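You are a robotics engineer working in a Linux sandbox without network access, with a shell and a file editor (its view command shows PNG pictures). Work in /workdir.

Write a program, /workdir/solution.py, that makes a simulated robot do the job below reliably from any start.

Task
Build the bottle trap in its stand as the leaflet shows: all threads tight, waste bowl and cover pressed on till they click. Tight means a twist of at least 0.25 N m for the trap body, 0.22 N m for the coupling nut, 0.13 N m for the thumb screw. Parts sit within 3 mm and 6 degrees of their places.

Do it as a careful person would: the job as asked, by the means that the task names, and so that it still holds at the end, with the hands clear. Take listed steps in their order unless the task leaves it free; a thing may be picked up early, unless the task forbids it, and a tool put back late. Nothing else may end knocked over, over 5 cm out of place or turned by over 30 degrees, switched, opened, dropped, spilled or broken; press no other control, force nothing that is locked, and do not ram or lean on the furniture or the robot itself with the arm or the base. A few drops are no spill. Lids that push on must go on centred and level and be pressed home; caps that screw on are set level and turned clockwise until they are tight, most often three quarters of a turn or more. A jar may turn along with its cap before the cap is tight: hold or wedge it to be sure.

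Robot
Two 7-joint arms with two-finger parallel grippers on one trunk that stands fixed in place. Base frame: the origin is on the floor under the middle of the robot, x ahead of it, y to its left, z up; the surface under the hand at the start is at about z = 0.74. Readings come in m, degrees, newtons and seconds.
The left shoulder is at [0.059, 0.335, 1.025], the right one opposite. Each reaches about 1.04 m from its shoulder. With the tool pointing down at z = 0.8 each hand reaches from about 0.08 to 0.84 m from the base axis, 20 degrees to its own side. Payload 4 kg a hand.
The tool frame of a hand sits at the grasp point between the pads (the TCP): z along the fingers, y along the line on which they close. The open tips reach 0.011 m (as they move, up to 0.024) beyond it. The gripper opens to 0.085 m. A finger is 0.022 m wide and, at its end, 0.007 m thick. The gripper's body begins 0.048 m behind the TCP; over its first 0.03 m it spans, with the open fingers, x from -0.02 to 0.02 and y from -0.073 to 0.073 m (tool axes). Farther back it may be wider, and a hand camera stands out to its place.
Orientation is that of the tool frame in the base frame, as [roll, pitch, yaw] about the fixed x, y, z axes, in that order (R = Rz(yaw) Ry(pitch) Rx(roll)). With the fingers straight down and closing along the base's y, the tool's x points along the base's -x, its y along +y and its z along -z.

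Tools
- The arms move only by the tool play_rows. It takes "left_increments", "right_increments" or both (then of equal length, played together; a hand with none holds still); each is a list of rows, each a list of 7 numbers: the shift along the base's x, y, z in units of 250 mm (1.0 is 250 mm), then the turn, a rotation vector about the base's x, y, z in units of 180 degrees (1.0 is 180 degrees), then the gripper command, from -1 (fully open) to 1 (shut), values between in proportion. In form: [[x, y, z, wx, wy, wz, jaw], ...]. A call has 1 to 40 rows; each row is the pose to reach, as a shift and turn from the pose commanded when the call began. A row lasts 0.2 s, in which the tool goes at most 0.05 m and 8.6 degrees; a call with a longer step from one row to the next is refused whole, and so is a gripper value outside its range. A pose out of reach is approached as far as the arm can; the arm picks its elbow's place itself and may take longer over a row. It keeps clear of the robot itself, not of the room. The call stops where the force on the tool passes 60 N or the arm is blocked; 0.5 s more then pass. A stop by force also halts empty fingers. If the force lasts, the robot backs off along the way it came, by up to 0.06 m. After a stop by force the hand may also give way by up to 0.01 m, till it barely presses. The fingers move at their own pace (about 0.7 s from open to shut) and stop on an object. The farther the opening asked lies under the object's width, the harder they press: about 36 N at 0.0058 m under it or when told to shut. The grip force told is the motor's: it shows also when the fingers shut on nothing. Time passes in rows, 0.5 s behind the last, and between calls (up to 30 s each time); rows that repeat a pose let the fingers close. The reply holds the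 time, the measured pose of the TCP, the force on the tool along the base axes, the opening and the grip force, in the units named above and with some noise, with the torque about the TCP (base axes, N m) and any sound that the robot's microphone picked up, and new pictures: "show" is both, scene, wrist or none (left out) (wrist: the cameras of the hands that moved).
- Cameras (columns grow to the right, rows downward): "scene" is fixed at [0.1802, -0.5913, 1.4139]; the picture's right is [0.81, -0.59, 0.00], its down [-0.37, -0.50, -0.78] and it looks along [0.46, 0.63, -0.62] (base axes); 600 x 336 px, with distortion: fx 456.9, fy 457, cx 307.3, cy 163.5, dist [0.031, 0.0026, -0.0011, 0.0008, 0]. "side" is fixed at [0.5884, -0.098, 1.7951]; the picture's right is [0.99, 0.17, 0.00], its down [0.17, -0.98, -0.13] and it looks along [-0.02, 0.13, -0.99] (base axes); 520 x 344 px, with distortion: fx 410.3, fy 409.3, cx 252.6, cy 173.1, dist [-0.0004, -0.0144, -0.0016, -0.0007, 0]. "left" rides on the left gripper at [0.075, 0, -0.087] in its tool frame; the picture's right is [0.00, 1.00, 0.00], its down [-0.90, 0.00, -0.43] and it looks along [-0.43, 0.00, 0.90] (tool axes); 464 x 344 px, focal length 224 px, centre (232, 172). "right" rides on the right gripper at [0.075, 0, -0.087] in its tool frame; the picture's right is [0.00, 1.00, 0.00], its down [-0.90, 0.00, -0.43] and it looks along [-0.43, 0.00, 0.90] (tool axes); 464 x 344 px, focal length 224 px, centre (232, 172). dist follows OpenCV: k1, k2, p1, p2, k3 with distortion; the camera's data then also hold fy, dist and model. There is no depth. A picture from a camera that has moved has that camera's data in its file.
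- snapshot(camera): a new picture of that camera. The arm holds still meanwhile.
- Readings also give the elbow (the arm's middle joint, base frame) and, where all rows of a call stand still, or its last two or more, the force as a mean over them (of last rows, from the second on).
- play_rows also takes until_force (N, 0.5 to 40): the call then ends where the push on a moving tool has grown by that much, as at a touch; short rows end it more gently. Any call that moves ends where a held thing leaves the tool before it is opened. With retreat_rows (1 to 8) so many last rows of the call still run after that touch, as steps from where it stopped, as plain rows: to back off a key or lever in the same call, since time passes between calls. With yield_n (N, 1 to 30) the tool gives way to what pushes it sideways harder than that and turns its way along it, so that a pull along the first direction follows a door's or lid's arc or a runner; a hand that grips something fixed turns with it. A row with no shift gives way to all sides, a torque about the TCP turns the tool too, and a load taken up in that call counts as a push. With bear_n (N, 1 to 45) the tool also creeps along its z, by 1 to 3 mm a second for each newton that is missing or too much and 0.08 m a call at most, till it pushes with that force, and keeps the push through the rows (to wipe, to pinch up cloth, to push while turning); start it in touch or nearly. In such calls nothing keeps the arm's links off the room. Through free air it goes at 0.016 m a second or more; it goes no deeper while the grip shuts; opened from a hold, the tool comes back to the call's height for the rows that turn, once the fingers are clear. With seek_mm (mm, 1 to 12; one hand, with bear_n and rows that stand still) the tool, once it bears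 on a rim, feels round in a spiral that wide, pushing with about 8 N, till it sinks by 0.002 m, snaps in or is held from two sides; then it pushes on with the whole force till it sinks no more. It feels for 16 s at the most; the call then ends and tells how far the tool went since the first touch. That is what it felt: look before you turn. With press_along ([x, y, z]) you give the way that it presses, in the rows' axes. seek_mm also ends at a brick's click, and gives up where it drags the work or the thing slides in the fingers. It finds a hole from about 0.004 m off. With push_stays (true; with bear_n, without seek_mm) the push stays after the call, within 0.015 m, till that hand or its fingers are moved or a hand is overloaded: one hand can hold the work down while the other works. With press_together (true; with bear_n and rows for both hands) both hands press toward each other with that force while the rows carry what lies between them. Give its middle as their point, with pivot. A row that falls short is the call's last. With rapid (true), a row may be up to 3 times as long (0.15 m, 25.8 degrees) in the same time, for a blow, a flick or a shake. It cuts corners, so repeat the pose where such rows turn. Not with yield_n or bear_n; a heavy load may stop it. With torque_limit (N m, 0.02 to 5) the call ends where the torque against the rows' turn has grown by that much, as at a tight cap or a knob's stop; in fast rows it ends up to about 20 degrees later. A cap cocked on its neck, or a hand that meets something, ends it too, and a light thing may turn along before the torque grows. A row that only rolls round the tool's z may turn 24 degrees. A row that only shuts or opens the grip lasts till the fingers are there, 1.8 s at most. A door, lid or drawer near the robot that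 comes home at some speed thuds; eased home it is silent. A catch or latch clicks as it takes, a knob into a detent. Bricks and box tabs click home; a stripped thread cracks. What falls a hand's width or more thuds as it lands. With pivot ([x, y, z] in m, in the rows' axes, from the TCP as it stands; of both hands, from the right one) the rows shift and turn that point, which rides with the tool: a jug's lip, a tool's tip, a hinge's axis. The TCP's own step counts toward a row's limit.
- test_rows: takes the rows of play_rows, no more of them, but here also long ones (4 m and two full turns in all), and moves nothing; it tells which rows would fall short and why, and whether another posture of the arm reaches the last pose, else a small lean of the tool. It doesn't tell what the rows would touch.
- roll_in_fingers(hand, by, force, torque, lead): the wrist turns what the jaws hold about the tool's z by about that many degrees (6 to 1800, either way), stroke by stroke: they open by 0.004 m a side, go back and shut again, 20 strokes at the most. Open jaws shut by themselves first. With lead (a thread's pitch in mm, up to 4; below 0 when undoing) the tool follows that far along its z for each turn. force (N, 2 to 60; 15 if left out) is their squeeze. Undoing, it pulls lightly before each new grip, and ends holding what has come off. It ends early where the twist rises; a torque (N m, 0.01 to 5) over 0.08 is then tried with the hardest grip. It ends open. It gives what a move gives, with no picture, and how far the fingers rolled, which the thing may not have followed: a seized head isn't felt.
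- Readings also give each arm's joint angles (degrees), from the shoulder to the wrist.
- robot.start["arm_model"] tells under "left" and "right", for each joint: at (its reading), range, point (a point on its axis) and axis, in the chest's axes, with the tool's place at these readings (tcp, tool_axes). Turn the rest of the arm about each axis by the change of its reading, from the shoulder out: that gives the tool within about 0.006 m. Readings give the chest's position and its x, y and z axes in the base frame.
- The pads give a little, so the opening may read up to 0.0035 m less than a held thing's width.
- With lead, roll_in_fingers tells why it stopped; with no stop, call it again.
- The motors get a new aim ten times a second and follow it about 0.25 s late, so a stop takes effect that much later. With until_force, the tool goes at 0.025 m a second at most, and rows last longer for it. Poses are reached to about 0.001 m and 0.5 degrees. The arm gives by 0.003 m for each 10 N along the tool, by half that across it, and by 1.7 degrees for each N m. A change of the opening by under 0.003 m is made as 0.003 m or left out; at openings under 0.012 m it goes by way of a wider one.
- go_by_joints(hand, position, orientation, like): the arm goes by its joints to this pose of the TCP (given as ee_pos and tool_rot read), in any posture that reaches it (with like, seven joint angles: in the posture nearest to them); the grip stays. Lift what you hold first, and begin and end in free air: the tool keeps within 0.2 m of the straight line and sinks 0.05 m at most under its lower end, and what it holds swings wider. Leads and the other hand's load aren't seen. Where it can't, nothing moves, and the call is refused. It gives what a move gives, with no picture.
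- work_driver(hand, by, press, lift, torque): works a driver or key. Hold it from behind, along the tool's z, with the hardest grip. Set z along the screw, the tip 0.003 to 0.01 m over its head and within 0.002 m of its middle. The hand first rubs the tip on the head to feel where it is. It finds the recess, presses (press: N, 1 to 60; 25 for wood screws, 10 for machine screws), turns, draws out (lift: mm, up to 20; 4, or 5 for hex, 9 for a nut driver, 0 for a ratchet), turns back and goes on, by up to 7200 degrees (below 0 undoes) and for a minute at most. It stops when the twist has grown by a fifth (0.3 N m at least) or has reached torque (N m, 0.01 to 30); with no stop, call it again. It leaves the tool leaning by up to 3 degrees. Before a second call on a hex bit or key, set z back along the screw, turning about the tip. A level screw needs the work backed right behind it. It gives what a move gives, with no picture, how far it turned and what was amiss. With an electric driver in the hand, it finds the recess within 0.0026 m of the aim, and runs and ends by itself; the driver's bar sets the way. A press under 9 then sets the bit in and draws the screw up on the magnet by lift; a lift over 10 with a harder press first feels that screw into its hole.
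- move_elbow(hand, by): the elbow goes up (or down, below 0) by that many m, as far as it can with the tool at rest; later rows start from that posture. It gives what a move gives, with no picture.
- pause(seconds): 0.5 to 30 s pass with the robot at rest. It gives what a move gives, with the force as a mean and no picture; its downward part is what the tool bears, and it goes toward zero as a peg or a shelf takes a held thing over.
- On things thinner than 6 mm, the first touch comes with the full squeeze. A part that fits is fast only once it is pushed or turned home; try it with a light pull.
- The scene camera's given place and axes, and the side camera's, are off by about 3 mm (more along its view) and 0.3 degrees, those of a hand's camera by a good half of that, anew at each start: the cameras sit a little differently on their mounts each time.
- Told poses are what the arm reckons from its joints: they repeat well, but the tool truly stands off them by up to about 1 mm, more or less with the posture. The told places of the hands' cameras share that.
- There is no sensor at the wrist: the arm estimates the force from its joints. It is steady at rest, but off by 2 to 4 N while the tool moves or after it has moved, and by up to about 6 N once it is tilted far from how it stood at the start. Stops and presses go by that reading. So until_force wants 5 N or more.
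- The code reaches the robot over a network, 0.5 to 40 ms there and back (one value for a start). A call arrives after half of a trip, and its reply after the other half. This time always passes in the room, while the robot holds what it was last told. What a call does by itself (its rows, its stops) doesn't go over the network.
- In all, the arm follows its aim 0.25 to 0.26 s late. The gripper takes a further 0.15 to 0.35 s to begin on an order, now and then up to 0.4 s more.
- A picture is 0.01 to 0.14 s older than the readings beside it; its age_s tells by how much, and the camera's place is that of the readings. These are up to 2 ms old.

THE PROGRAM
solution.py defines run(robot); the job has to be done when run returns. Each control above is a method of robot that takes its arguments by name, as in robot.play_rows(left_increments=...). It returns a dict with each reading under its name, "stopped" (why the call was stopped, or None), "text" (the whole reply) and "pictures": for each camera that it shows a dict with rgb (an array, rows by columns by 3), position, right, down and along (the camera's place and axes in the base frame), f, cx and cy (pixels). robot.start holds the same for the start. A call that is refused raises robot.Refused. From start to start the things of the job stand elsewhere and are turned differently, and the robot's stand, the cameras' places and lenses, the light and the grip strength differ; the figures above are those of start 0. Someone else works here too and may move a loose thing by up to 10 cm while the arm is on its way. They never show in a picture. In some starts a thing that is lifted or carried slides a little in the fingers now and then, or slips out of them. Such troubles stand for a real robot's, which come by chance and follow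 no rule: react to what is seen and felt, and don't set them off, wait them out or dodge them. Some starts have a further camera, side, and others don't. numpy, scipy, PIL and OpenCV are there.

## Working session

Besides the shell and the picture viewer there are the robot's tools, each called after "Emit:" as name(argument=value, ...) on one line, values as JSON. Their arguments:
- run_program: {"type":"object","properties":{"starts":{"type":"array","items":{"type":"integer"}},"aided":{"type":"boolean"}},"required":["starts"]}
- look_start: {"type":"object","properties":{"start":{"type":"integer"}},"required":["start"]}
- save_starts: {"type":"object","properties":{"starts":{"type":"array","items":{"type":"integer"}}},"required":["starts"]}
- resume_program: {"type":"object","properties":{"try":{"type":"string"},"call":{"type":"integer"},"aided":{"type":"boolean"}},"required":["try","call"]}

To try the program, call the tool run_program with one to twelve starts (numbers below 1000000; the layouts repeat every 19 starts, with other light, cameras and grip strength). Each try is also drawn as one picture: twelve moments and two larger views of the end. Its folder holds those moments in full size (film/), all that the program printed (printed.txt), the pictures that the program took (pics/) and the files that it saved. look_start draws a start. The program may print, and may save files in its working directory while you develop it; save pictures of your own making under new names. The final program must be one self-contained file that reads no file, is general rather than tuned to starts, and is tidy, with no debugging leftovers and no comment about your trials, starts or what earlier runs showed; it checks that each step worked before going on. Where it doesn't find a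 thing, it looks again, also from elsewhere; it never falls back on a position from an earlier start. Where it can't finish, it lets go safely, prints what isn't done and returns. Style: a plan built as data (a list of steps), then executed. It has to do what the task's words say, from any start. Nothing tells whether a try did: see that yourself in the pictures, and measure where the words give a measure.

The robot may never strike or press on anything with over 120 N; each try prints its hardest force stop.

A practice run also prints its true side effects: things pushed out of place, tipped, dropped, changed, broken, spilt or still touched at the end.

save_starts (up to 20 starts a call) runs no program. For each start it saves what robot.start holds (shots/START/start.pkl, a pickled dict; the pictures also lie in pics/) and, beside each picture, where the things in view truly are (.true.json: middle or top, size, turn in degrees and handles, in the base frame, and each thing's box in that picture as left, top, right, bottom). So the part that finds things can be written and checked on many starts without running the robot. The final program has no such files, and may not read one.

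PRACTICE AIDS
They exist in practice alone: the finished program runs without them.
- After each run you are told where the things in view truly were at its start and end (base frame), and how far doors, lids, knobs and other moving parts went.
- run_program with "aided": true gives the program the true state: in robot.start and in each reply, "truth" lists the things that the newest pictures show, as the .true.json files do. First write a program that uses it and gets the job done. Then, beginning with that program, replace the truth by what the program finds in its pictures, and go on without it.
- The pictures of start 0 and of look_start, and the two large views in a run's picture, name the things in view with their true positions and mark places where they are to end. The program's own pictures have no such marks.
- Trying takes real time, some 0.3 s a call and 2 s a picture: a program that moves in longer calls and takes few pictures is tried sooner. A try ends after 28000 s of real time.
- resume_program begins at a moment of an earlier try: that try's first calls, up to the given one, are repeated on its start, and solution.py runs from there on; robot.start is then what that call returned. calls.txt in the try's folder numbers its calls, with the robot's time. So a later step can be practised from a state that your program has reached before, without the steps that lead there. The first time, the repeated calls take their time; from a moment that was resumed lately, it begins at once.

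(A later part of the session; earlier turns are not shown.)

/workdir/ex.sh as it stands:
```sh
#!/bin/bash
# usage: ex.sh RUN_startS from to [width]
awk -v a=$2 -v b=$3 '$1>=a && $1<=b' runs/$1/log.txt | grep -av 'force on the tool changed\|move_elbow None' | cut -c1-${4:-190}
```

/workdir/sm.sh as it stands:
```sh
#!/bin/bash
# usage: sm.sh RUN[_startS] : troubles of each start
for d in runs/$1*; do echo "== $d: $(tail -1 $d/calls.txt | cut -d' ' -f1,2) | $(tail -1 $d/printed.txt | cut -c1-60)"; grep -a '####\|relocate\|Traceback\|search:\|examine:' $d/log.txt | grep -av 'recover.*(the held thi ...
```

Emit:
run_program(starts=[45,50,51,52,54,55,56], aided=true)

```text
start 45: the program ran to its end; ended at 1560 s after 1155 calls; force stops 0; side effects: none; picture: runs/062_start45/film.png
truly, at the start (base frame, m): trap cup middle [0.461, 0.131, 0.785], turned -90.0 degrees; hair sieve middle [0.46, 0.032, 0.78], turned -23.0 degrees; cup seal middle [0.641, 0.131, 0.765], turned -90.0 degrees; dip pipe middle [0.551, 0.221, 0.819], turned -90.0 degrees; pipe washer middle [0.461, 0.221, 0.766], turned -90.0 degrees; slip ring middle [0.461, 0.306, 0.765], turned -90.0 degrees; waste gasket middle [0.551, -0.129, 0.765], turned -90.0 degrees; fibre washer middle [0.641, -0.129, 0.765], turned -90.0 degrees; waste strainer middle [0.478, -0.285, 0.765], turned -161.0 degrees; trap body middle [0.641, 0.241, 0.794], turned 90.0 degrees; coupling nut middle [0.544, 0.335, 0.77], turned 14.0 degrees; waste bowl middle [0.461, -0.129, 0.78], turned -90.0 degrees; thumb screw middle [0.492, -0.203, 0.765], turned -143.0 degrees; waste cover middle [0.59, -0.21, 0.765], turned 71.0 degrees; trap stand middle [0.586, 0.001, 0.773], turned -90.0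 degrees; trap parts board middle [0.546, 0.001, 0.759], turned -90.0 degrees
truly, at the end (base frame, m): trap cup middle [0.588, 0.001, 0.805], turned -152.0 degrees; hair sieve middle [0.588, 0.002, 0.819], turned -84.0 degrees; cup seal middle [0.588, 0.002, 0.818], turned -126.0 degrees; dip pipe middle [0.588, 0.001, 0.888], turned -163.0 degrees; pipe washer middle [0.588, 0.0, 0.903], turned -141.0 degrees; slip ring middle [0.588, 0.001, 0.909], turned 117.0 degrees; waste gasket middle [0.587, 0.001, 0.976], turned -94.0 degrees; fibre washer middle [0.587, 0.001, 0.981], turned -94.0 degrees; waste strainer middle [0.587, 0.0, 0.976], turned -93.0 degrees; trap body middle [0.589, -0.019, 0.859], turned -86.0 degrees; coupling nut middle [0.588, 0.001, 0.901], turned -86.0 degrees; waste bowl middle [0.588, 0.001, 0.958], turned -31.0 degrees; thumb screw middle [0.588, 0.001, 0.979], turned 99.0 degrees; waste cover middle [0.588, 0.001, 0.999], turned 146.0 degrees; brown mailer left front ear middle [0.419, -0.561, 0.741], turned to -0.0 degrees (shut 90.0, open 0.0); brown mailer left outer wall middle [0.508, -0.552, 0.741], turned to -0.0 degrees (shut 90.0, open 0.0)
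truly, parts that move: brown mailer left inner wall turns from 90 (shut) to 0 (open) degrees: 0 at the start, 0 to 0 on the way, 0 at the end; brown mailer left wall top turns from 90 (shut) to 0 (open) degrees: 0 at the start, 0 to 0 on the way, 0 at the end; brown mailer left front ear turns from 90 (shut) to 0 (open) degrees: -0 at the start, -0 to -0 on the way, -0 at the end; brown mailer left outer wall turns from 90 (shut) to 0 (open) degrees: -0 at the start, -0 to -0 on the way, -0 at the end
The bottle trap is built.

start 50: the program ran to its end; ended at 1572 s after 1170 calls; force stops 0; side effects: none; picture: runs/062_start50/film.png
truly, at the start (base frame, m): trap cup middle [0.462, 0.019, 0.785], turned -7.0 degrees; hair sieve middle [0.544, 0.178, 0.78], turned 141.0 degrees; cup seal middle [0.641, 0.131, 0.765], turned -90.0 degrees; dip pipe middle [0.546, 0.275, 0.819], turned 95.0 degrees; pipe washer middle [0.461, 0.221, 0.766], turned -90.0 degrees; slip ring middle [0.461, 0.306, 0.765], turned -90.0 degrees; waste gasket middle [0.551, -0.129, 0.765], turned -90.0 degrees; fibre washer middle [0.641, -0.129, 0.765], turned -90.0 degrees; waste strainer middle [0.459, -0.14, 0.765], turned -69.0 degrees; trap body middle [0.641, 0.241, 0.794], turned 90.0 degrees; coupling nut middle [0.577, 0.351, 0.77], turned 151.0 degrees; waste bowl middle [0.555, -0.309, 0.78], turned -48.0 degrees; thumb screw middle [0.461, -0.277, 0.765], turned -174.0 degrees; waste cover middle [0.676, -0.279, 0.765], turned -78.0 degrees; trap stand middle [0.586, 0.001, 0.773], turned -90.0 degrees; trap parts board middle [0.546, 0.001, 0.759], turned -90.0 degrees
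truly, at the end (base frame, m): trap cup middle [0.586, 0.001, 0.805], turned -31.0 degrees; hair sieve middle [0.587, 0.002, 0.819], turned 86.0 degrees; cup seal middle [0.586, 0.002, 0.818], turned -102.0 degrees; dip pipe middle [0.586, 0.001, 0.888], turned 19.0 degrees; pipe washer middle [0.585, 0.001, 0.903], turned -131.0 degrees; slip ring middle [0.586, 0.001, 0.909], turned -122.0 degrees; waste gasket middle [0.586, 0.0, 0.976], turned 16.0 degrees; fibre washer middle [0.586, 0.0, 0.981], turned -96.0 degrees; waste strainer middle [0.585, 0.001, 0.976], turned -36.0 degrees; trap body middle [0.588, -0.019, 0.859], turned -85.0 degrees; coupling nut middle [0.586, 0.001, 0.901], turned 53.0 degrees; waste bowl middle [0.586, 0.001, 0.958], turned 46.0 degrees; thumb screw middle [0.586, 0.001, 0.979], turned 55.0 degrees; waste cover middle [0.586, 0.001, 0.999], turned 11.0 degrees; cup divider middle [0.593, 0.634, 0.806], turned -90.0 degrees; brown mailer left front ear middle [0.419, -0.561, 0.741], turned to -0.0 degrees (shut 90.0, open 0.0)
truly, parts that move: brown mailer left inner wall turns from 90 (shut) to 0 (open) degrees: 0 at the start, 0 to 0 on the way, 0 at the end; brown mailer left wall top turns from 90 (shut) to 0 (open) degrees: 0 at the start, 0 to 0 on the way, 0 at the end; brown mailer left front ear turns from 90 (shut) to 0 (open) degrees: -0 at the start, -0 to -0 on the way, -0 at the end; brown mailer left outer wall turns from 90 (shut) to 0 (open) degrees: -0 at the start, -0 to -0 on the way, -0 at the end
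The bottle trap is built.

start 51: the program ran to its end; ended at 1758 s after 1296 calls; force stops 0; side effects: none; picture: runs/062_start51/film.png
truly, at the start (base frame, m): trap cup middle [0.535, 0.136, 0.785], turned -71.0 degrees; hair sieve middle [0.479, -0.103, 0.78], turned 95.0 degrees; cup seal middle [0.641, 0.131, 0.765], turned -90.0 degrees; dip pipe middle [0.539, 0.261, 0.819], turned -54.0 degrees; pipe washer middle [0.461, 0.221, 0.766], turned -90.0 degrees; slip ring middle [0.461, 0.306, 0.765], turned -90.0 degrees; waste gasket middle [0.551, -0.129, 0.765], turned -90.0 degrees; fibre washer middle [0.641, -0.129, 0.765], turned -90.0 degrees; waste strainer middle [0.461, -0.219, 0.765], turned -90.0 degrees; trap body middle [0.648, 0.245, 0.781], turned -43.0 degrees; coupling nut middle [0.459, 0.01, 0.77], turned -56.0 degrees; waste bowl middle [0.488, -0.313, 0.78], turned 171.0 degrees; thumb screw middle [0.632, -0.282, 0.765], turned -109.0 degrees; waste cover middle [0.641, -0.219, 0.765], turned -90.0 degrees; trap stand middle [0.586, 0.001, 0.773], turned -90.0 degrees; trap parts board middle [0.546, 0.001, 0.759], turned -90.0 degrees
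truly, at the end (base frame, m): trap cup middle [0.588, 0.001, 0.805], turned 150.0 degrees; hair sieve middle [0.588, 0.001, 0.819], turned 144.0 degrees; cup seal middle [0.587, 0.001, 0.818], turned -106.0 degrees; dip pipe middle [0.588, 0.0, 0.888], turned -129.0 degrees; pipe washer middle [0.587, 0.001, 0.903], turned -135.0 degrees; slip ring middle [0.588, 0.001, 0.909], turned -120.0 degrees; waste gasket middle [0.588, 0.0, 0.976], turned -94.0 degrees; fibre washer middle [0.588, 0.001, 0.981], turned -94.0 degrees; waste strainer middle [0.587, 0.001, 0.976], turned -33.0 degrees; trap body middle [0.59, -0.019, 0.859], turned -83.0 degrees; coupling nut middle [0.588, 0.001, 0.901], turned -109.0 degrees; waste bowl middle [0.588, 0.0, 0.958], turned -98.0 degrees; thumb screw middle [0.588, 0.0, 0.979], turned 114.0 degrees; waste cover middle [0.588, 0.0, 0.999], turned 49.0 degrees; cup divider middle [0.593, 0.634, 0.806], turned -90.0 degrees; brown mailer left front ear middle [0.419, -0.561, 0.741], turned to -0.0 degrees (shut 90.0, open 0.0)
truly, parts that move: brown mailer left inner wall turns from 90 (shut) to 0 (open) degrees: 0 at the start, 0 to 0 on the way, 0 at the end; brown mailer left wall top turns from 90 (shut) to 0 (open) degrees: 0 at the start, 0 to 0 on the way, 0 at the end; brown mailer left front ear turns from 90 (shut) to 0 (open) degrees: -0 at the start, -0 to -0 on the way, -0 at the end; brown mailer left outer wall turns from 90 (shut) to 0 (open) degrees: -0 at the start, -0 to -0 on the way, -0 at the end
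The bottle trap is built.

start 52: the program ran to its end; ended at 1946 s after 1391 calls; force stops 0; side effects: none; picture: runs/062_start52/film.png
truly, at the start (base frame, m): trap cup middle [0.454, 0.097, 0.785], turned -19.0 degrees; hair sieve middle [0.551, 0.131, 0.78], turned -90.0 degrees; cup seal middle [0.641, 0.131, 0.765], turned -90.0 degrees; dip pipe middle [0.619, 0.227, 0.819], turned 167.0 degrees; pipe washer middle [0.461, 0.221, 0.766], turned -90.0 degrees; slip ring middle [0.461, 0.306, 0.765], turned -90.0 degrees; waste gasket middle [0.551, -0.129, 0.765], turned -90.0 degrees; fibre washer middle [0.641, -0.129, 0.765], turned -90.0 degrees; waste strainer middle [0.675, -0.225, 0.765], turned -99.0 degrees; trap body middle [0.682, 0.349, 0.777], turned 21.0 degrees; coupling nut middle [0.557, 0.347, 0.77], turned 91.0 degrees; waste bowl middle [0.461, -0.129, 0.78], turned -90.0 degrees; thumb screw middle [0.492, -0.285, 0.765], turned -33.0 degrees; waste cover middle [0.559, -0.315, 0.765], turned 27.0 degrees; trap stand middle [0.586, 0.001, 0.773], turned -90.0 degrees; fudge box middle [0.596, -0.412, 0.749], turned -3.0 degrees
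truly, at the end (base frame, m): trap cup middle [0.587, 0.002, 0.805], turned -32.0 degrees; hair sieve middle [0.587, 0.001, 0.819], turned -151.0 degrees; cup seal middle [0.587, 0.002, 0.818], turned -108.0 degrees; dip pipe middle [0.587, 0.001, 0.888], turned 88.0 degrees; pipe washer middle [0.587, 0.002, 0.903], turned -136.0 degrees; slip ring middle [0.587, 0.001, 0.909], turned -123.0 degrees; waste gasket middle [0.587, 0.002, 0.976], turned -97.0 degrees; fibre washer middle [0.587, 0.002, 0.981], turned -97.0 degrees; waste strainer middle [0.587, 0.002, 0.976], turned -48.0 degrees; trap body middle [0.589, -0.018, 0.859], turned -86.0 degrees; coupling nut middle [0.587, 0.002, 0.901], turned -13.0 degrees; waste bowl middle [0.587, 0.002, 0.958], turned -31.0 degrees; thumb screw middle [0.587, 0.002, 0.979], turned 40.0 degrees; waste cover middle [0.587, 0.002, 0.999], turned 117.0 degrees; cup divider middle [0.593, 0.634, 0.806], turned -90.0 degrees; brown mailer left front ear middle [0.42, -0.561, 0.741], turned to -0.0 degrees (shut 90.0, open 0.0)
truly, parts that move: brown mailer left inner wall turns from 90 (shut) to 0 (open) degrees: 0 at the start, 0 to 0 on the way, 0 at the end; brown mailer left wall top turns from 90 (shut) to 0 (open) degrees: 0 at the start, 0 to 0 on the way, 0 at the end; brown mailer left front ear turns from 90 (shut) to 0 (open) degrees: -0 at the start, -0 to -0 on the way, -0 at the end; brown mailer left outer wall turns from 90 (shut) to 0 (open) degrees: -0 at the start, -0 to -0 on the way, -0 at the end
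The bottle trap is built.

start 54: the program ran to its end; ended at 1760 s after 1313 calls; force stops 0; side effects: none; picture: runs/062_start54/film.png
truly, at the start (base frame, m): trap cup middle [0.461, 0.181, 0.785], turned -90.0 degrees; hair sieve middle [0.551, 0.181, 0.78], turned -90.0 degrees; cup seal middle [0.641, 0.181, 0.765], turned -90.0 degrees; dip pipe middle [0.632, 0.396, 0.819], turned 87.0 degrees; pipe washer middle [0.461, 0.271, 0.766], turned -90.0 degrees; slip ring middle [0.461, 0.356, 0.765], turned -90.0 degrees; waste gasket middle [0.551, -0.079, 0.765], turned -90.0 degrees; fibre washer middle [0.641, -0.079, 0.765], turned -90.0 degrees; waste strainer middle [0.458, 0.028, 0.765], turned -60.0 degrees; trap body middle [0.667, 0.309, 0.779], turned 4.0 degrees; coupling nut middle [0.571, 0.4, 0.77], turned -3.0 degrees; waste bowl middle [0.482, -0.252, 0.78], turned 30.0 degrees; thumb screw middle [0.458, -0.182, 0.765], turned 78.0 degrees; waste cover middle [0.678, -0.196, 0.765], turned 42.0 degrees; trap stand middle [0.586, 0.051, 0.773], turned -90.0 degrees; trap parts board middle [0.546, 0.051, 0.759], turned -90.0 degrees
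truly, at the end (base frame, m): trap cup middle [0.587, 0.05, 0.805], turned -151.0 degrees; hair sieve middle [0.587, 0.05, 0.819], turned -167.0 degrees; cup seal middle [0.587, 0.05, 0.818], turned -123.0 degrees; dip pipe middle [0.587, 0.05, 0.888], turned -4.0 degrees; pipe washer middle [0.586, 0.05, 0.903], turned -131.0 degrees; slip ring middle [0.587, 0.05, 0.909], turned 117.0 degrees; waste gasket middle [0.587, 0.05, 0.976], turned -104.0 degrees; fibre washer middle [0.586, 0.05, 0.981], turned -83.0 degrees; waste strainer middle [0.587, 0.05, 0.976], turned -113.0 degrees; trap body middle [0.587, 0.03, 0.859], turned -89.0 degrees; coupling nut middle [0.587, 0.05, 0.901], turned -122.0 degrees; waste bowl middle [0.587, 0.05, 0.958], turned 106.0 degrees; thumb screw middle [0.587, 0.05, 0.979], turned -49.0 degrees; waste cover middle [0.587, 0.05, 0.999], turned 117.0 degrees; brown mailer left front ear middle [0.419, -0.511, 0.741], turned to -0.0 degrees (shut 90.0, open 0.0); brown mailer left outer wall middle [0.508, -0.502, 0.741], turned to -0.0 degrees (shut 90.0, open 0.0)
truly, parts that move: brown mailer left front ear turns from 90 (shut) to 0 (open) degrees: -0 at the start, -0 to -0 on the way, -0 at the end; brown mailer left wall top turns from 90 (shut) to 0 (open) degrees: 0 at the start, 0 to 0 on the way, 0 at the end; brown mailer left outer wall turns from 90 (shut) to 0 (open) degrees: -0 at the start, -0 to -0 on the way, -0 at the end; brown mailer left inner wall turns from 90 (shut) to 0 (open) degrees: 0 at the start, 0 to 0 on the way, 0 at the end
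The bottle trap is built.

start 55: the program ran to its end; ended at 2116 s after 1444 calls; force stops 0; side effects: none; picture: runs/062_start55/film.png
truly, at the start (base frame, m): trap cup middle [0.461, 0.081, 0.785], turned -90.0 degrees; hair sieve middle [0.454, -0.027, 0.78], turned -120.0 degrees; cup seal middle [0.641, 0.081, 0.765], turned -90.0 degrees; dip pipe middle [0.551, 0.171, 0.819], turned -90.0 degrees; pipe washer middle [0.461, 0.171, 0.766], turned -90.0 degrees; slip ring middle [0.461, 0.256, 0.765], turned -90.0 degrees; waste gasket middle [0.551, -0.179, 0.765], turned -90.0 degrees; fibre washer middle [0.641, -0.179, 0.765], turned -90.0 degrees; waste strainer middle [0.461, -0.269, 0.765], turned -90.0 degrees; trap body middle [0.693, 0.248, 0.776], turned -43.0 degrees; coupling nut middle [0.563, 0.089, 0.77], turned -140.0 degrees; waste bowl middle [0.548, -0.264, 0.78], turned -31.0 degrees; thumb screw middle [0.6, -0.353, 0.765], turned -27.0 degrees; waste cover middle [0.67, -0.287, 0.765], turned 8.0 degrees; trap stand middle [0.586, -0.049, 0.773], turned -90.0 degrees; trap parts board middle [0.546, -0.049, 0.759], turned -90.0 degrees
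truly, at the end (base frame, m): trap cup middle [0.587, -0.048, 0.805], turned -151.0 degrees; hair sieve middle [0.587, -0.048, 0.819], turned -45.0 degrees; cup seal middle [0.586, -0.047, 0.818], turned 142.0 degrees; dip pipe middle [0.586, -0.048, 0.888], turned -161.0 degrees; pipe washer middle [0.587, -0.047, 0.903], turned -138.0 degrees; slip ring middle [0.587, -0.048, 0.909], turned -124.0 degrees; waste gasket middle [0.586, -0.048, 0.976], turned -90.0 degrees; fibre washer middle [0.586, -0.048, 0.981], turned -90.0 degrees; waste strainer middle [0.586, -0.048, 0.976], turned -31.0 degrees; trap body middle [0.588, -0.068, 0.859], turned -86.0 degrees; coupling nut middle [0.587, -0.048, 0.901], turned -109.0 degrees; waste bowl middle [0.586, -0.048, 0.958], turned 45.0 degrees; thumb screw middle [0.586, -0.048, 0.979], turned 78.0 degrees; waste cover middle [0.586, -0.048, 0.999], turned 53.0 degrees; cup divider middle [0.593, 0.584, 0.806], turned -90.0 degrees; brown mailer left front ear middle [0.42, -0.611, 0.741], turned to -0.0 degrees (shut 90.0, open 0.0)
truly, parts that move: brown mailer left inner wall turns from 90 (shut) to 0 (open) degrees: 0 at the start, 0 to 0 on the way, 0 at the end; brown mailer left wall top turns from 90 (shut) to 0 (open) degrees: 0 at the start, 0 to 0 on the way, 0 at the end; brown mailer left front ear turns from 90 (shut) to 0 (open) degrees: -0 at the start, -0 to -0 on the way, -0 at the end
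The bottle trap is built.

start 56: the program ran to its end; ended at 2003 s after 1428 calls; force stops 0; side effects: none; picture: runs/062_start56/film.png
truly, at the start (base frame, m): trap cup middle [0.455, 0.065, 0.785], turned 151.0 degrees; hair sieve middle [0.537, 0.108, 0.78], turned 76.0 degrees; cup seal middle [0.641, 0.081, 0.765], turned -90.0 degrees; dip pipe middle [0.528, 0.193, 0.819], turned -95.0 degrees; pipe washer middle [0.461, 0.171, 0.766], turned -90.0 degrees; slip ring middle [0.461, 0.256, 0.765], turned -90.0 degrees; waste gasket middle [0.551, -0.179, 0.765], turned -90.0 degrees; fibre washer middle [0.641, -0.179, 0.765], turned -90.0 degrees; waste strainer middle [0.461, -0.269, 0.765], turned -90.0 degrees; trap body middle [0.64, 0.192, 0.781], turned -126.0 degrees; coupling nut middle [0.611, 0.299, 0.77], turned -55.0 degrees; waste bowl middle [0.452, -0.057, 0.78], turned 79.0 degrees; thumb screw middle [0.456, -0.2, 0.765], turned 23.0 degrees; waste cover middle [0.55, -0.327, 0.765], turned 69.0 degrees; trap stand middle [0.586, -0.049, 0.773], turned -90.0 degrees; trap parts board middle [0.546, -0.049, 0.759], turned -90.0 degrees
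truly, at the end (base frame, m): trap cup middle [0.587, -0.048, 0.805], turned 88.0 degrees; hair sieve middle [0.586, -0.047, 0.819], turned 17.0 degrees; cup seal middle [0.587, -0.048, 0.818], turned -103.0 degrees; dip pipe middle [0.586, -0.047, 0.888], turned -175.0 degrees; pipe washer middle [0.586, -0.048, 0.903], turned -107.0 degrees; slip ring middle [0.587, -0.047, 0.909], turned -129.0 degrees; waste gasket middle [0.586, -0.047, 0.976], turned -101.0 degrees; fibre washer middle [0.586, -0.047, 0.981], turned -101.0 degrees; waste strainer middle [0.586, -0.048, 0.976], turned -41.0 degrees; trap body middle [0.587, -0.068, 0.859], turned -90.0 degrees; coupling nut middle [0.587, -0.048, 0.901], turned -163.0 degrees; waste bowl middle [0.586, -0.048, 0.958], turned 107.0 degrees; thumb screw middle [0.586, -0.048, 0.979], turned 51.0 degrees; waste cover middle [0.586, -0.048, 0.999], turned 114.0 degrees; cup divider middle [0.593, 0.584, 0.806], turned -90.0 degrees; brown mailer left front ear middle [0.42, -0.611, 0.741], turned to -0.0 degrees (shut 90.0, open 0.0)
truly, parts that move: brown mailer left inner wall turns from 90 (shut) to 0 (open) degrees: 0 at the start, 0 to 0 on the way, 0 at the end; brown mailer left wall top turns from 90 (shut) to 0 (open) degrees: 0 at the start, 0 to 0 on the way, 0 at the end; brown mailer left front ear turns from 90 (shut) to 0 (open) degrees: -0 at the start, -0 to -0 on the way, -0 at the end
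The bottle trap is built.
```

```bash
cd /workdir && cp -r src src_bak8 && N=100 W=170 ./sm.sh 062
```

```text
== runs/062_start45: 1155 1559.6 | The bottle trap is built.
170 examine: False 0.60/0.56 [585.4 1.8 828. ] yaw -31.1 tilt 19.5 TRUE [585. 1.] yaw -122.0 tilt 19 z [0.814, 0.846]
170 Misplacedthe cup seal does not sit right
199 examine: True 0.72/0.56 [585.3 1.4 816. ] yaw -30.0 tilt 0.0 TRUE [586. 2.] yaw -124.0 tilt 0 z [0.816, 0.821]
424 examine: False 0.85/0.62 [587.3 1.8 945.3] yaw -45.1 tilt 12.7 TRUE [587. 1.] yaw -135.0 tilt 14 z [0.94, 0.957]
424 Misplacedthe pipe washer does not sit right
455 examine: True 0.81/0.62 [586.4 0.9 899.6] yaw -45.1 tilt 0.0 TRUE [587. 1.] yaw -138.0 tilt 0 z [0.9, 0.907]
508 examine: True 0.77/0.66 [586.9 1.4 906.6] yaw -150.0 tilt 0.0 TRUE [586. 0.] yaw 121.0 tilt 0 z [0.907, 0.912]
762 examine: True 0.65/0.78 [586.2 0.3 974. ] yaw 0.2 tilt 0.0 TRUE [587. 1.] yaw -90.0 tilt 0 z [0.974, 0.979]
812 examine: True 0.75/0.79 [586.1 0.5 978.8] yaw 15.2 tilt 0.0 TRUE [587. 2.] yaw -75.0 tilt 0 z [0.979, 0.983]
911 examine: True 0.66/0.66 [584.6 0.7 963.6] yaw 15.0 tilt 0.0 TRUE [586. 1.] yaw -89.0 tilt 0 z [0.964, 1.007]
== runs/062_start50: 1170 1572.5 | The bottle trap is built.
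170 examine: False 0.60/0.56 [585.7 2.1 826.3] yaw -16.1 tilt 14.7 TRUE [586. 0.] yaw -99.0 tilt 15 z [0.814, 0.841]
170 Misplacedthe cup seal does not sit right
203 examine: True 0.68/0.56 [586.7 2.1 816.2] yaw -15.1 tilt 0.0 TRUE [586. 2.] yaw -101.0 tilt 0 z [0.816, 0.821]
434 examine: True 0.79/0.61 [586.4 2. 899.8] yaw -44.9 tilt 0.0 TRUE [587. 1.] yaw -130.0 tilt 0 z [0.9, 0.907]
483 examine: True 0.76/0.65 [586.3 2.2 906.8] yaw -29.9 tilt 0.0 TRUE [587. 0.] yaw -120.0 tilt 0 z [0.907, 0.912]
483 relocate coupling nut, {upright: True}
483 relocate coupling nut, {}
496 search: [coupling nut, [576.6 351.3 756.3] yaw 0.1 tilt 0.1, TRUE [577. 351.] yaw 151.0 tilt 0 z [0.756, 0.785]]
761 examine: True 0.58/0.78 [587.1 0.8 974.2] yaw 105.3 tilt 0.0 TRUE [586. 0.] yaw 18.0 tilt 0 z [0.974, 0.979]
803 examine: True 0.72/0.81 [587. 0.8 979. ] yaw 15.3 tilt 0.0 TRUE [586. 1.] yaw -75.0 tilt 0 z [0.979, 0.983]
893 examine: True 0.63/0.62 [587.5 0.6 963.8] yaw -30.0 tilt 0.0 TRUE [587. 0.] yaw -135.0 tilt 0 z [0.964, 1.007]
== runs/062_start51: 1296 1757.6 | The bottle trap is built.
172 examine: False 0.72/0.57 [588.1 2. 826.5] yaw -15.4 tilt 10.1 TRUE [587. 2.] yaw -106.0 tilt 10 z [0.819, 0.838]
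172 Misplacedthe cup seal does not sit right
202 examine: True 0.62/0.57 [588.3 0.8 816.1] yaw -14.9 tilt 0.0 TRUE [587. 2.] yaw -107.0 tilt 0 z [0.816, 0.821]
202 relocate trap body, {upright: True}
202 relocate trap body, {}
243 search: [trap body, [496.2 145. 788.3] yaw -73.8 tilt 91.6, TRUE [463. 115.] yaw -75.0 tilt 90 z [0.741, 0.821]]
243 relocate trap body, {upright: True}
289 search: [trap body, [455.3 153.5 756.2] yaw 60.9 tilt 0.0, TRUE [454. 154.] yaw 61.0 tilt 0 z [0.756, 0.832]]
515 examine: True 0.81/0.61 [588.5 1.5 899.7] yaw -45.1 tilt 0.0 TRUE [587. 2.] yaw -136.0 tilt 0 z [0.9, 0.907]
565 examine: True 0.76/0.65 [588.8 1.7 906.7] yaw -30.3 tilt 0.0 TRUE [588. 2.] yaw -121.0 tilt 0 z [0.907, 0.912]
821 examine: True 0.65/0.79 [589.5 -0.2 974.1] yaw 0.2 tilt 0.0 TRUE [588. 1.] yaw -94.0 tilt 0 z [0.974, 0.979]
872 examine: True 0.71/0.80 [589.4 -0. 978.9] yaw 14.7 tilt 0.0 TRUE [589. 1.] yaw -76.0 tilt 0 z [0.979, 0.983]
970 examine: True 0.65/0.62 [588.7 0.5 963.7] yaw -0.1 tilt 0.0 TRUE [588. 1.] yaw -107.0 tilt 0 z [0.964, 1.007]
1193 the waste cover has left the fingers
1211 examine: False 0.13/0.75 ABSENT TRUE [ 659. -255.] yaw -86.0 tilt 0 z [0.756, 0.775]
1228 search: [waste cover, [ 660.8 -255.9 756.2] yaw 0.1 tilt 0.0, TRUE [ 659. -255.] yaw -86.0 tilt 0 z [0.756, 0.775]]
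== runs/062_start52: 1391 1945.7 | The bottle trap is built.
243 examine: False 0.68/0.50 [586.3 0.3 828.1] yaw -14.5 tilt 11.2 TRUE [586. 1.] yaw -108.0 tilt 11 z [0.819, 0.839]
243 Misplacedthe cup seal does not sit right
275 examine: True 0.67/0.50 [585.5 0.2 816.2] yaw -14.6 tilt 0.0 TRUE [585. 1.] yaw -107.0 tilt 0 z [0.816, 0.821]
275 relocate trap body, {upright: True}
275 relocate trap body, {}
317 search: [trap body, [505.8 182.5 788.1] yaw -9.0 tilt 91.1, TRUE [519. 141.] yaw -10.0 tilt 90 z [0.741, 0.821]]
317 relocate trap body, {upright: True}
366 search: [trap body, [455. 153.2 756.3] yaw 62.0 tilt 0.1, TRUE [456. 154.] yaw 62.0 tilt 0 z [0.756, 0.832]]
589 examine: False 0.84/0.59 [586.8 0.5 944. ] yaw -45.4 tilt 12.4 TRUE [586. 1.] yaw -135.0 tilt 13 z [0.937, 0.957]
589 Misplacedthe pipe washer does not sit right
619 examine: True 0.79/0.59 [586.5 0.5 899.8] yaw -44.9 tilt 0.0 TRUE [586. 1.] yaw -134.0 tilt 0 z [0.9, 0.907]
671 examine: True 0.76/0.65 [586.8 0.6 906.8] yaw -29.6 tilt 0.0 TRUE [587. 0.] yaw -120.0 tilt 0 z [0.907, 0.912]
946 examine: True 0.60/0.76 [587.2 0.5 974.2] yaw 0.3 tilt 0.0 TRUE [587. 2.] yaw -93.0 tilt 0 z [0.974, 0.979]
999 examine: True 0.68/0.81 [587.2 0.6 979. ] yaw 14.9 tilt 0.0 TRUE [587. 3.] yaw -75.0 tilt 0 z [0.979, 0.983]
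1034 relocate thumb screw, {}
1071 search: [thumb screw, [ 471.8 -318.3 764.8] yaw 24.3 tilt 90.0, TRUE [ 462. -297.] yaw -156.0 tilt 90 z [0.753, 0.777]]
1128 examine: True 0.63/0.60 [586.8 1.1 963.8] yaw -29.9 tilt 0.0 TRUE [587. 2.] yaw -149.0 tilt 0 z [0.964, 1.007]
== runs/062_start54: 1313 1759.8 | The bottle trap is built.
185 examine: False 0.59/0.61 [584.6 50.8 828.6] yaw -30.9 tilt 19.5 TRUE [585. 50.] yaw -119.0 tilt 20 z [0.814, 0.847]
185 Misplacedthe cup seal does not sit right
210 examine: False 0.70/0.61 [585.2 51.3 825.9] yaw -30.4 tilt 10.9 TRUE [587. 51.] yaw -121.0 tilt 11 z [0.817, 0.838]
210 Misplacedthe cup seal does not sit right
238 examine: True 0.75/0.61 [584.5 51.5 816. ] yaw -30.0 tilt 0.0 TRUE [586. 51.] yaw -121.0 tilt 0 z [0.816, 0.821]
238 relocate trap body, {upright: True}
280 search: [trap body, [523.5 330.2 756.4] yaw 4.8 tilt 0.1, TRUE [525. 330.] yaw 5.0 tilt 0 z [0.756, 0.832]]
500 examine: False 0.82/0.62 [585.6 50.6 938.9] yaw -44.9 tilt 7.3 TRUE [586. 50.] yaw -129.0 tilt 8 z [0.934, 0.949]
500 Misplacedthe pipe washer does not sit right
530 examine: True 0.81/0.62 [585. 50.9 899.6] yaw -44.8 tilt 0.0 TRUE [586. 51.] yaw -128.0 tilt 0 z [0.9, 0.907]
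580 examine: True 0.77/0.70 [585.4 50.4 906.6] yaw -150.0 tilt 0.0 TRUE [587. 50.] yaw 121.0 tilt 0 z [0.907, 0.912]
838 examine: True 0.66/0.73 [585.2 50.7 974. ] yaw -14.9 tilt 0.0 TRUE [587. 50.] yaw -103.0 tilt 0 z [0.974, 0.979]
889 examine: True 0.77/0.78 [585.7 49.3 978.8] yaw 15.2 tilt 0.0 TRUE [587. 50.] yaw -75.0 tilt 0 z [0.979, 0.983]
966 the thumb screw does not reach down as far as it should
1044 examine: True 0.72/0.71 [585.8 51.3 963.6] yaw -150.4 tilt 0.0 TRUE [587. 50.] yaw 99.0 tilt 0 z [0.964, 1.007]
== runs/062_start55: 1444 2116.3 | The bottle trap is built.
108 search: [hair sieve, [476.9 -92. 756.4] yaw -1.5 tilt 0.3, TRUE [477. -92.] yaw -120.0 tilt 0 z [0.756, 0.805]]
108 moved: hair sieve
201 examine: False 0.68/0.59 [585. -48.4 826.7] yaw -135.1 tilt 15.8 TRUE [585. -50.] yaw 141.0 tilt 17 z [0.814, 0.842]
201 Misplacedthe cup seal does not sit right
232 examine: True 0.72/0.59 [585.1 -48.4 816.1] yaw -135.3 tilt 0.0 TRUE [585. -48.] yaw 143.0 tilt 0 z [0.816, 0.821]
232 relocate trap body, {upright: True}
232 relocate trap body, {}
242 the fingers met something beside the trap body
246 relocate trap body, {upright: True}
246 relocate trap body, {}
263 the fingers met something beside the trap body
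267 relocate trap body, {upright: True}
267 relocate trap body, {}
282 the fingers met something beside the trap body
286 relocate trap body, {upright: True}
286 relocate trap body, {}
303 the fingers met something beside the trap body
307 relocate trap body, {upright: True}
307 relocate trap body, {}
349 search: [trap body, [518.6 45.9 787.5] yaw -162.2 tilt 91.2, TRUE [489. 76.] yaw -163.0 tilt 90 z [0.741, 0.821]]
349 relocate trap body, {upright: True}
349 relocate trap body, {}
362 search: [trap body, [518.2 46. 789.4] yaw -163.1 tilt 90.5, TRUE [489. 76.] yaw -163.0 tilt 90 z [0.741, 0.821]]
362 relocate coupling nut, {}
362 relocate pipe washer, {}
397 search: [pipe washer, [544.5 259.1 756.3] yaw 0.0 tilt 0.0, TRUE [545. 259.] yaw -91.0 tilt 0 z [0.756, 0.763]]
397 relocate trap body, {upright: True}
397 relocate trap body, {}
410 search: [trap body, [518.4 46.2 789.3] yaw -162.9 tilt 90.1, TRUE [489. 76.] yaw -163.0 tilt 90 z [0.741, 0.821]]
410 relocate coupling nut, {}
410 relocate dip pipe, {}
450 search: [dip pipe, [600. 232.1 756.3] yaw 7.2 tilt 0.1, TRUE [601. 232.] yaw -60.0 tilt 0 z [0.756, 0.883]]
450 relocate trap body, {upright: True}
488 search: [trap body, [443.2 101.3 756.3] yaw -26.7 tilt 0.1, TRUE [444. 100.] yaw -27.0 tilt 0 z [0.756, 0.832]]
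713 examine: True 0.81/0.60 [585.8 -47.9 899.7] yaw -45.0 tilt 0.0 TRUE [586. -49.] yaw -135.0 tilt 0 z [0.9, 0.907]
762 examine: True 0.76/0.67 [585.7 -48. 906.7] yaw -29.8 tilt 0.0 TRUE [586. -49.] yaw -120.0 tilt 0 z [0.907, 0.912]
1024 examine: True 0.59/0.74 [585.7 -48.4 974.1] yaw -0.1 tilt 0.0 TRUE [586. -48.] yaw -91.0 tilt 0 z [0.974, 0.979]
1072 examine: True 0.72/0.81 [585.7 -48.3 978.9] yaw 14.8 tilt 0.0 TRUE [587. -48.] yaw -76.0 tilt 0 z [0.979, 0.983]
1167 examine: True 0.63/0.63 [585.1 -47.8 963.7] yaw -30.4 tilt 0.0 TRUE [586. -48.] yaw -105.0 tilt 0 z [0.964, 1.007]
== runs/062_start56: 1428 2002.6 | The bottle trap is built.
179 examine: False 0.64/0.55 [585.7 -47. 828.7] yaw -15.9 tilt 18.5 TRUE [585. -49.] yaw -100.0 tilt 19 z [0.815, 0.845]
179 Misplacedthe cup seal does not sit right
208 examine: False 0.67/0.55 [586.8 -47.1 825.4] yaw -14.6 tilt 7.5 TRUE [586. -48.] yaw -101.0 tilt 9 z [0.82, 0.835]
208 Misplacedthe cup seal does not sit right
239 examine: True 0.64/0.55 [586.1 -47.7 816.1] yaw -14.6 tilt 0.0 TRUE [586. -49.] yaw -101.0 tilt 0 z [0.816, 0.821]
239 relocate trap body, {upright: True}
239 relocate trap body, {}
280 search: [trap body, [490.2 101.9 787.6] yaw -66.0 tilt 91.2, TRUE [462. 66.] yaw -67.0 tilt 90 z [0.741, 0.821]]
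280 relocate trap body, {upright: True}
326 search: [trap body, [446.9 78. 756.3] yaw -28.9 tilt 0.2, TRUE [448. 76.] yaw -29.0 tilt 0 z [0.756, 0.832]]
551 examine: True 0.78/0.56 [587. -46.9 899.7] yaw -29.8 tilt 0.0 TRUE [587. -49.] yaw -101.0 tilt 0 z [0.9, 0.907]
595 examine: True 0.77/0.63 [587.1 -46.8 906.7] yaw -29.8 tilt 0.0 TRUE [588. -48.] yaw -122.0 tilt 0 z [0.907, 0.912]
751 search: [thumb screw, [ 479.5 -193.9 764.8] yaw 96.1 tilt 90.0, TRUE [ 456. -197.] yaw 93.0 tilt 90 z [0.754, 0.776]]
751 moved: thumb screw
881 examine: True 0.61/0.75 [587. -46.6 974.1] yaw 0.1 tilt 0.0 TRUE [586. -48.] yaw -96.0 tilt 0 z [0.974, 0.979]
930 examine: True 0.74/0.80 [587.2 -46.5 978.9] yaw 15.3 tilt 0.0 TRUE [587. -47.] yaw -75.0 tilt 0 z [0.979, 0.983]
1007 the thumb screw does not reach down as far as it should
1048 the thumb screw has left the fingers
1066 examine: False 0.12/0.50 ABSENT TRUE [537. 68.] yaw -129.0 tilt 90 z [0.752, 0.778]
1083 search: [thumb screw, [553.9 56.5 764.8] yaw 50.1 tilt 90.0, TRUE [537. 68.] yaw -129.0 tilt 90 z [0.752, 0.778]]
1138 examine: True 0.64/0.50 [586.2 -46.4 963.7] yaw -30.0 tilt 0.0 TRUE [587. -48.] yaw -159.0 tilt 0 z [0.964, 1.007]
```

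View /workdir/runs/062_start55/film.png

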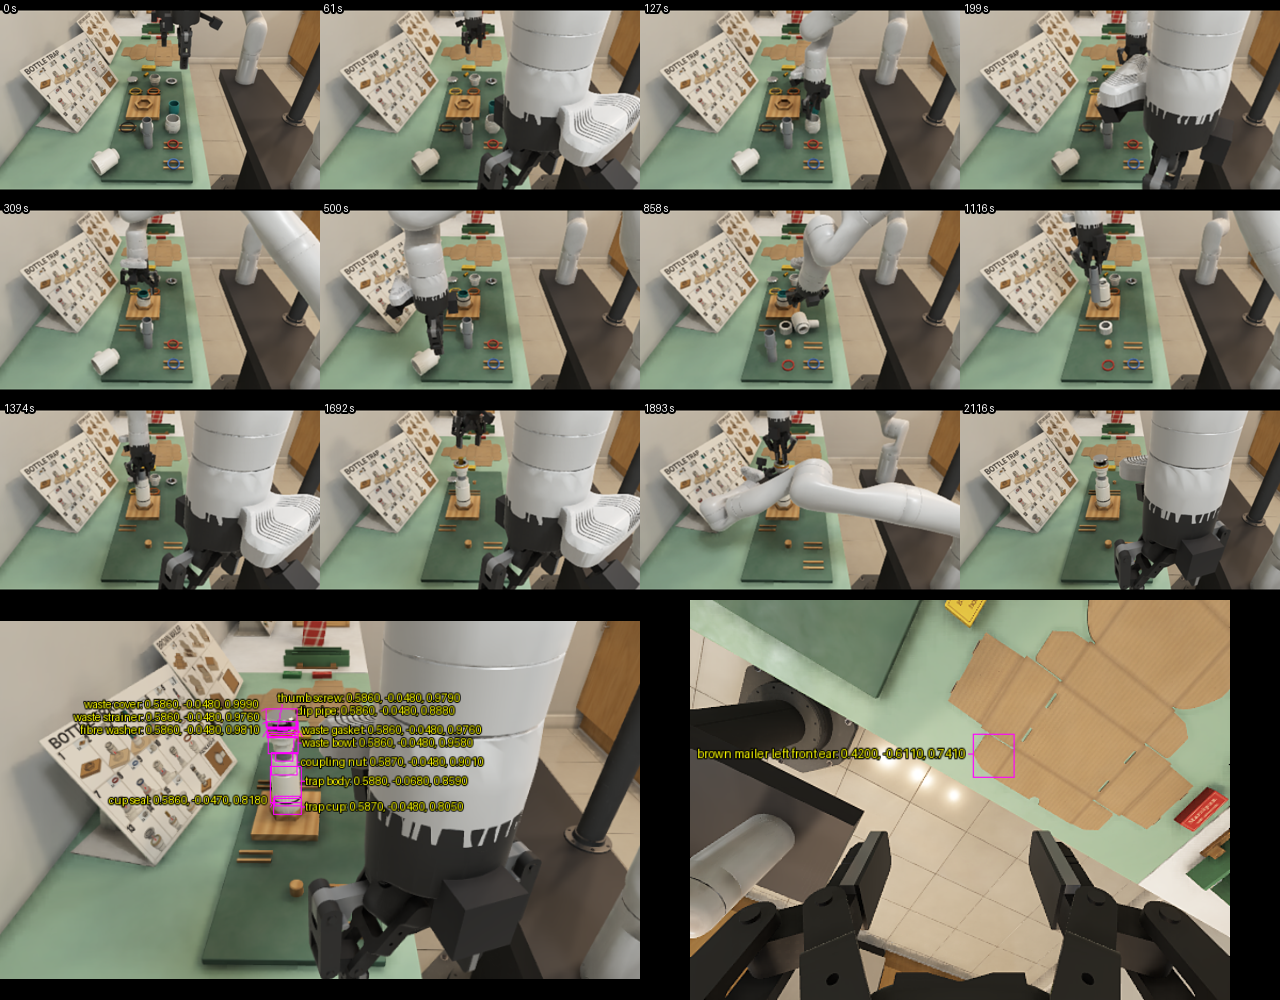

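```bash
cd /workdir && ./ex.sh 062_start55 232 350 210 | head -70
```

```text
 232  353.4      find_tower: shown 0.71 stand 0.81 yaw -0.0/-90.0 | trap cup 0.64 [585.1 -48.4 775.9] yaw -0.3 tilt 0.0 TRUE [586. -48.] yaw -150.0 tilt 0 z [0.776, 0.834]
 232  353.4    examine: True 0.72/0.59 [585.1 -48.4 816.1] yaw -135.3 tilt 0.0 TRUE [585. -48.] yaw 143.0 tilt 0 z [0.816, 0.821]
 232  353.4  place ==== trap body
 232  353.4    relocate ('trap body', {'upright': True})
 232  353.4    relocate ('trap body', {})
 232  353.4      pick trap body left pitch 75 w 59 cost 4.3 posture [  0.67  78.82 -43.74] -> [  0.38  28.2  -79.76]
 236  392.3        confirm: 0.51/0.53 [659.8 241.1 786.3] yaw -44.8 tilt 90.4 TRUE [693. 248.] yaw -43.0 tilt 90 z [0.727, 0.826]
 239  394.5        confirm: 0.52/0.53 [663.  243.4 786.2] yaw -43.5 tilt 90.3 TRUE [693. 248.] yaw -43.0 tilt 90 z [0.727, 0.826]
 242  399.1        feel: True l [675.  255.7 803. ] F[ 0.3 -0.1  1.9] T[-0.07 -0.11 -0.03] w 69.2 g 0 goal [674.5 255.5 797.4] 
 242  399.1  recover #### Trouble('the fingers met something beside the trap body')
 246  405.6  place ==== trap body
 246  405.6    relocate ('trap body', {'upright': True})
 246  405.6    relocate ('trap body', {})
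 246  405.6      pick trap body left pitch 90 w 59 cost 4.8 posture [  0.62  60.13 126.17] -> [ 0.41 34.28 59.27]
 252  448.3        confirm: 0.50/0.53 [661.4 242.3 786.2] yaw -43.5 tilt 90.2 TRUE [693. 248.] yaw -43.0 tilt 90 z [0.727, 0.826]
 255  450.4        confirm: 0.40/0.53 [662.3 243.2 786.2] yaw -43.1 tilt 90.1 TRUE [693. 248.] yaw -43.0 tilt 90 z [0.727, 0.826]
 263  458.5        feel: True l [673.4 254.6 800.3] F[ 0.6 -1.3  1.9] T[ 0.14  0.13 -0.2 ] w 69.6 g 0 goal [673.2 254.9 795.2] 
 263  458.5  recover #### Trouble('the fingers met something beside the trap body')
 267  465.6  place ==== trap body
 267  465.6    relocate ('trap body', {'upright': True})
 267  465.6    relocate ('trap body', {})
 267  465.6      pick trap body left pitch 90 w 59 cost 4.9 posture [  0.62  59.75 -54.35] -> [ 0.51 45.68 44.08]
 271  502.6        confirm: 0.50/0.53 [661.9 242.4 786.1] yaw -41.6 tilt 90.1 TRUE [692. 248.] yaw -43.0 tilt 90 z [0.727, 0.826]
 274  504.7        confirm: 0.50/0.53 [659.8 240.4 786.1] yaw -42.0 tilt 90.1 TRUE [692. 248.] yaw -43.0 tilt 90 z [0.727, 0.826]
 282  514.5        feel: True l [671.2 251.8 799.7] F[ 2.5 -1.6  3. ] T[-0.14  0.12  0.15] w 69.6 g 1 goal [670.5 252.3 795.2] 
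 282  514.5  recover #### Trouble('the fingers met something beside the trap body')
 286  520.8  place ==== trap body
 286  520.8    relocate ('trap body', {'upright': True})
 286  520.8    relocate ('trap body', {})
 286  520.8      pick trap body left pitch 90 w 59 cost 5.8 posture [  0.62  59.39 124.25] -> [ 0.44 37.21 -1.29]
 292  563.5        confirm: 0.50/0.53 [660.1 243.1 786.1] yaw -43.0 tilt 90.1 TRUE [691. 249.] yaw -43.0 tilt 90 z [0.727, 0.825]
 295  565.6        confirm: 0.41/0.53 [660.8 243.8 786.1] yaw -42.9 tilt 89.9 TRUE [691. 249.] yaw -43.0 tilt 90 z [0.727, 0.825]
 303  573.7        feel: True l [672.2 255.2 800.7] F[ 2.3 -1.4  2.6] T[0.18 0.11 0.04] w 69.6 g 1 goal [671.7 255.5 795.2] 
 303  573.7  recover #### Trouble('the fingers met something beside the trap body')
 307  580.8  place ==== trap body
 307  580.8    relocate ('trap body', {'upright': True})
 307  580.8    relocate ('trap body', {})
 307  580.8      pick trap body left pitch 90 w 59 cost 5.9 posture [  0.62  59.27 -54.63] -> [ 0.51 45.44 44.14]
 311  617.8        confirm: 0.49/0.53 [661.7 243.5 786.1] yaw -42.5 tilt 90.0 TRUE [692. 249.] yaw -43.0 tilt 90 z [0.727, 0.825]
 314  619.9        confirm: 0.51/0.53 [659.1 241.5 786. ] yaw -42.8 tilt 89.9 TRUE [692. 249.] yaw -43.0 tilt 90 z [0.727, 0.825]
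 325  631.1        grip: l [672.6 251.2 802.6] F[-1.1 -2.4 11.9] T[-0.49 -0.66 -0.07] w 61.6 g 30
 331  641.5      check_held: in hand [-16.4   0.5  16.5] axis [57.3  -0.07  0.14] | [496.1 108.3 947.4] yaw -163.3 tilt 89.8 TRUE [488.  76.] yaw -163.0 tilt 90 z [0.884, 0.987]
 333  646.0      feel: True l [502.1  93.  822.1] F[ 1.8 -0.6  1.3] T[-0.07  0.28  0.02] w 58.0 g 31 goal [501.6  92.7 814.6] foot 805.5
 333  646.0      let_go  part [496.5 108.4 805.5] yaw -163.0 tilt 89.7
 335  648.2      search ['trap body']
 349  669.0      search: [('trap body', '[518.6  45.9 787.5] yaw -162.2 tilt 91.2', 'TRUE [489.  76.] yaw -163.0 tilt 90 z [0.741, 0.821]')]
 349  669.0    relocate ('trap body', {'upright': True})
 349  669.0    relocate ('trap body', {})
 349  669.0    search ['trap body']
```

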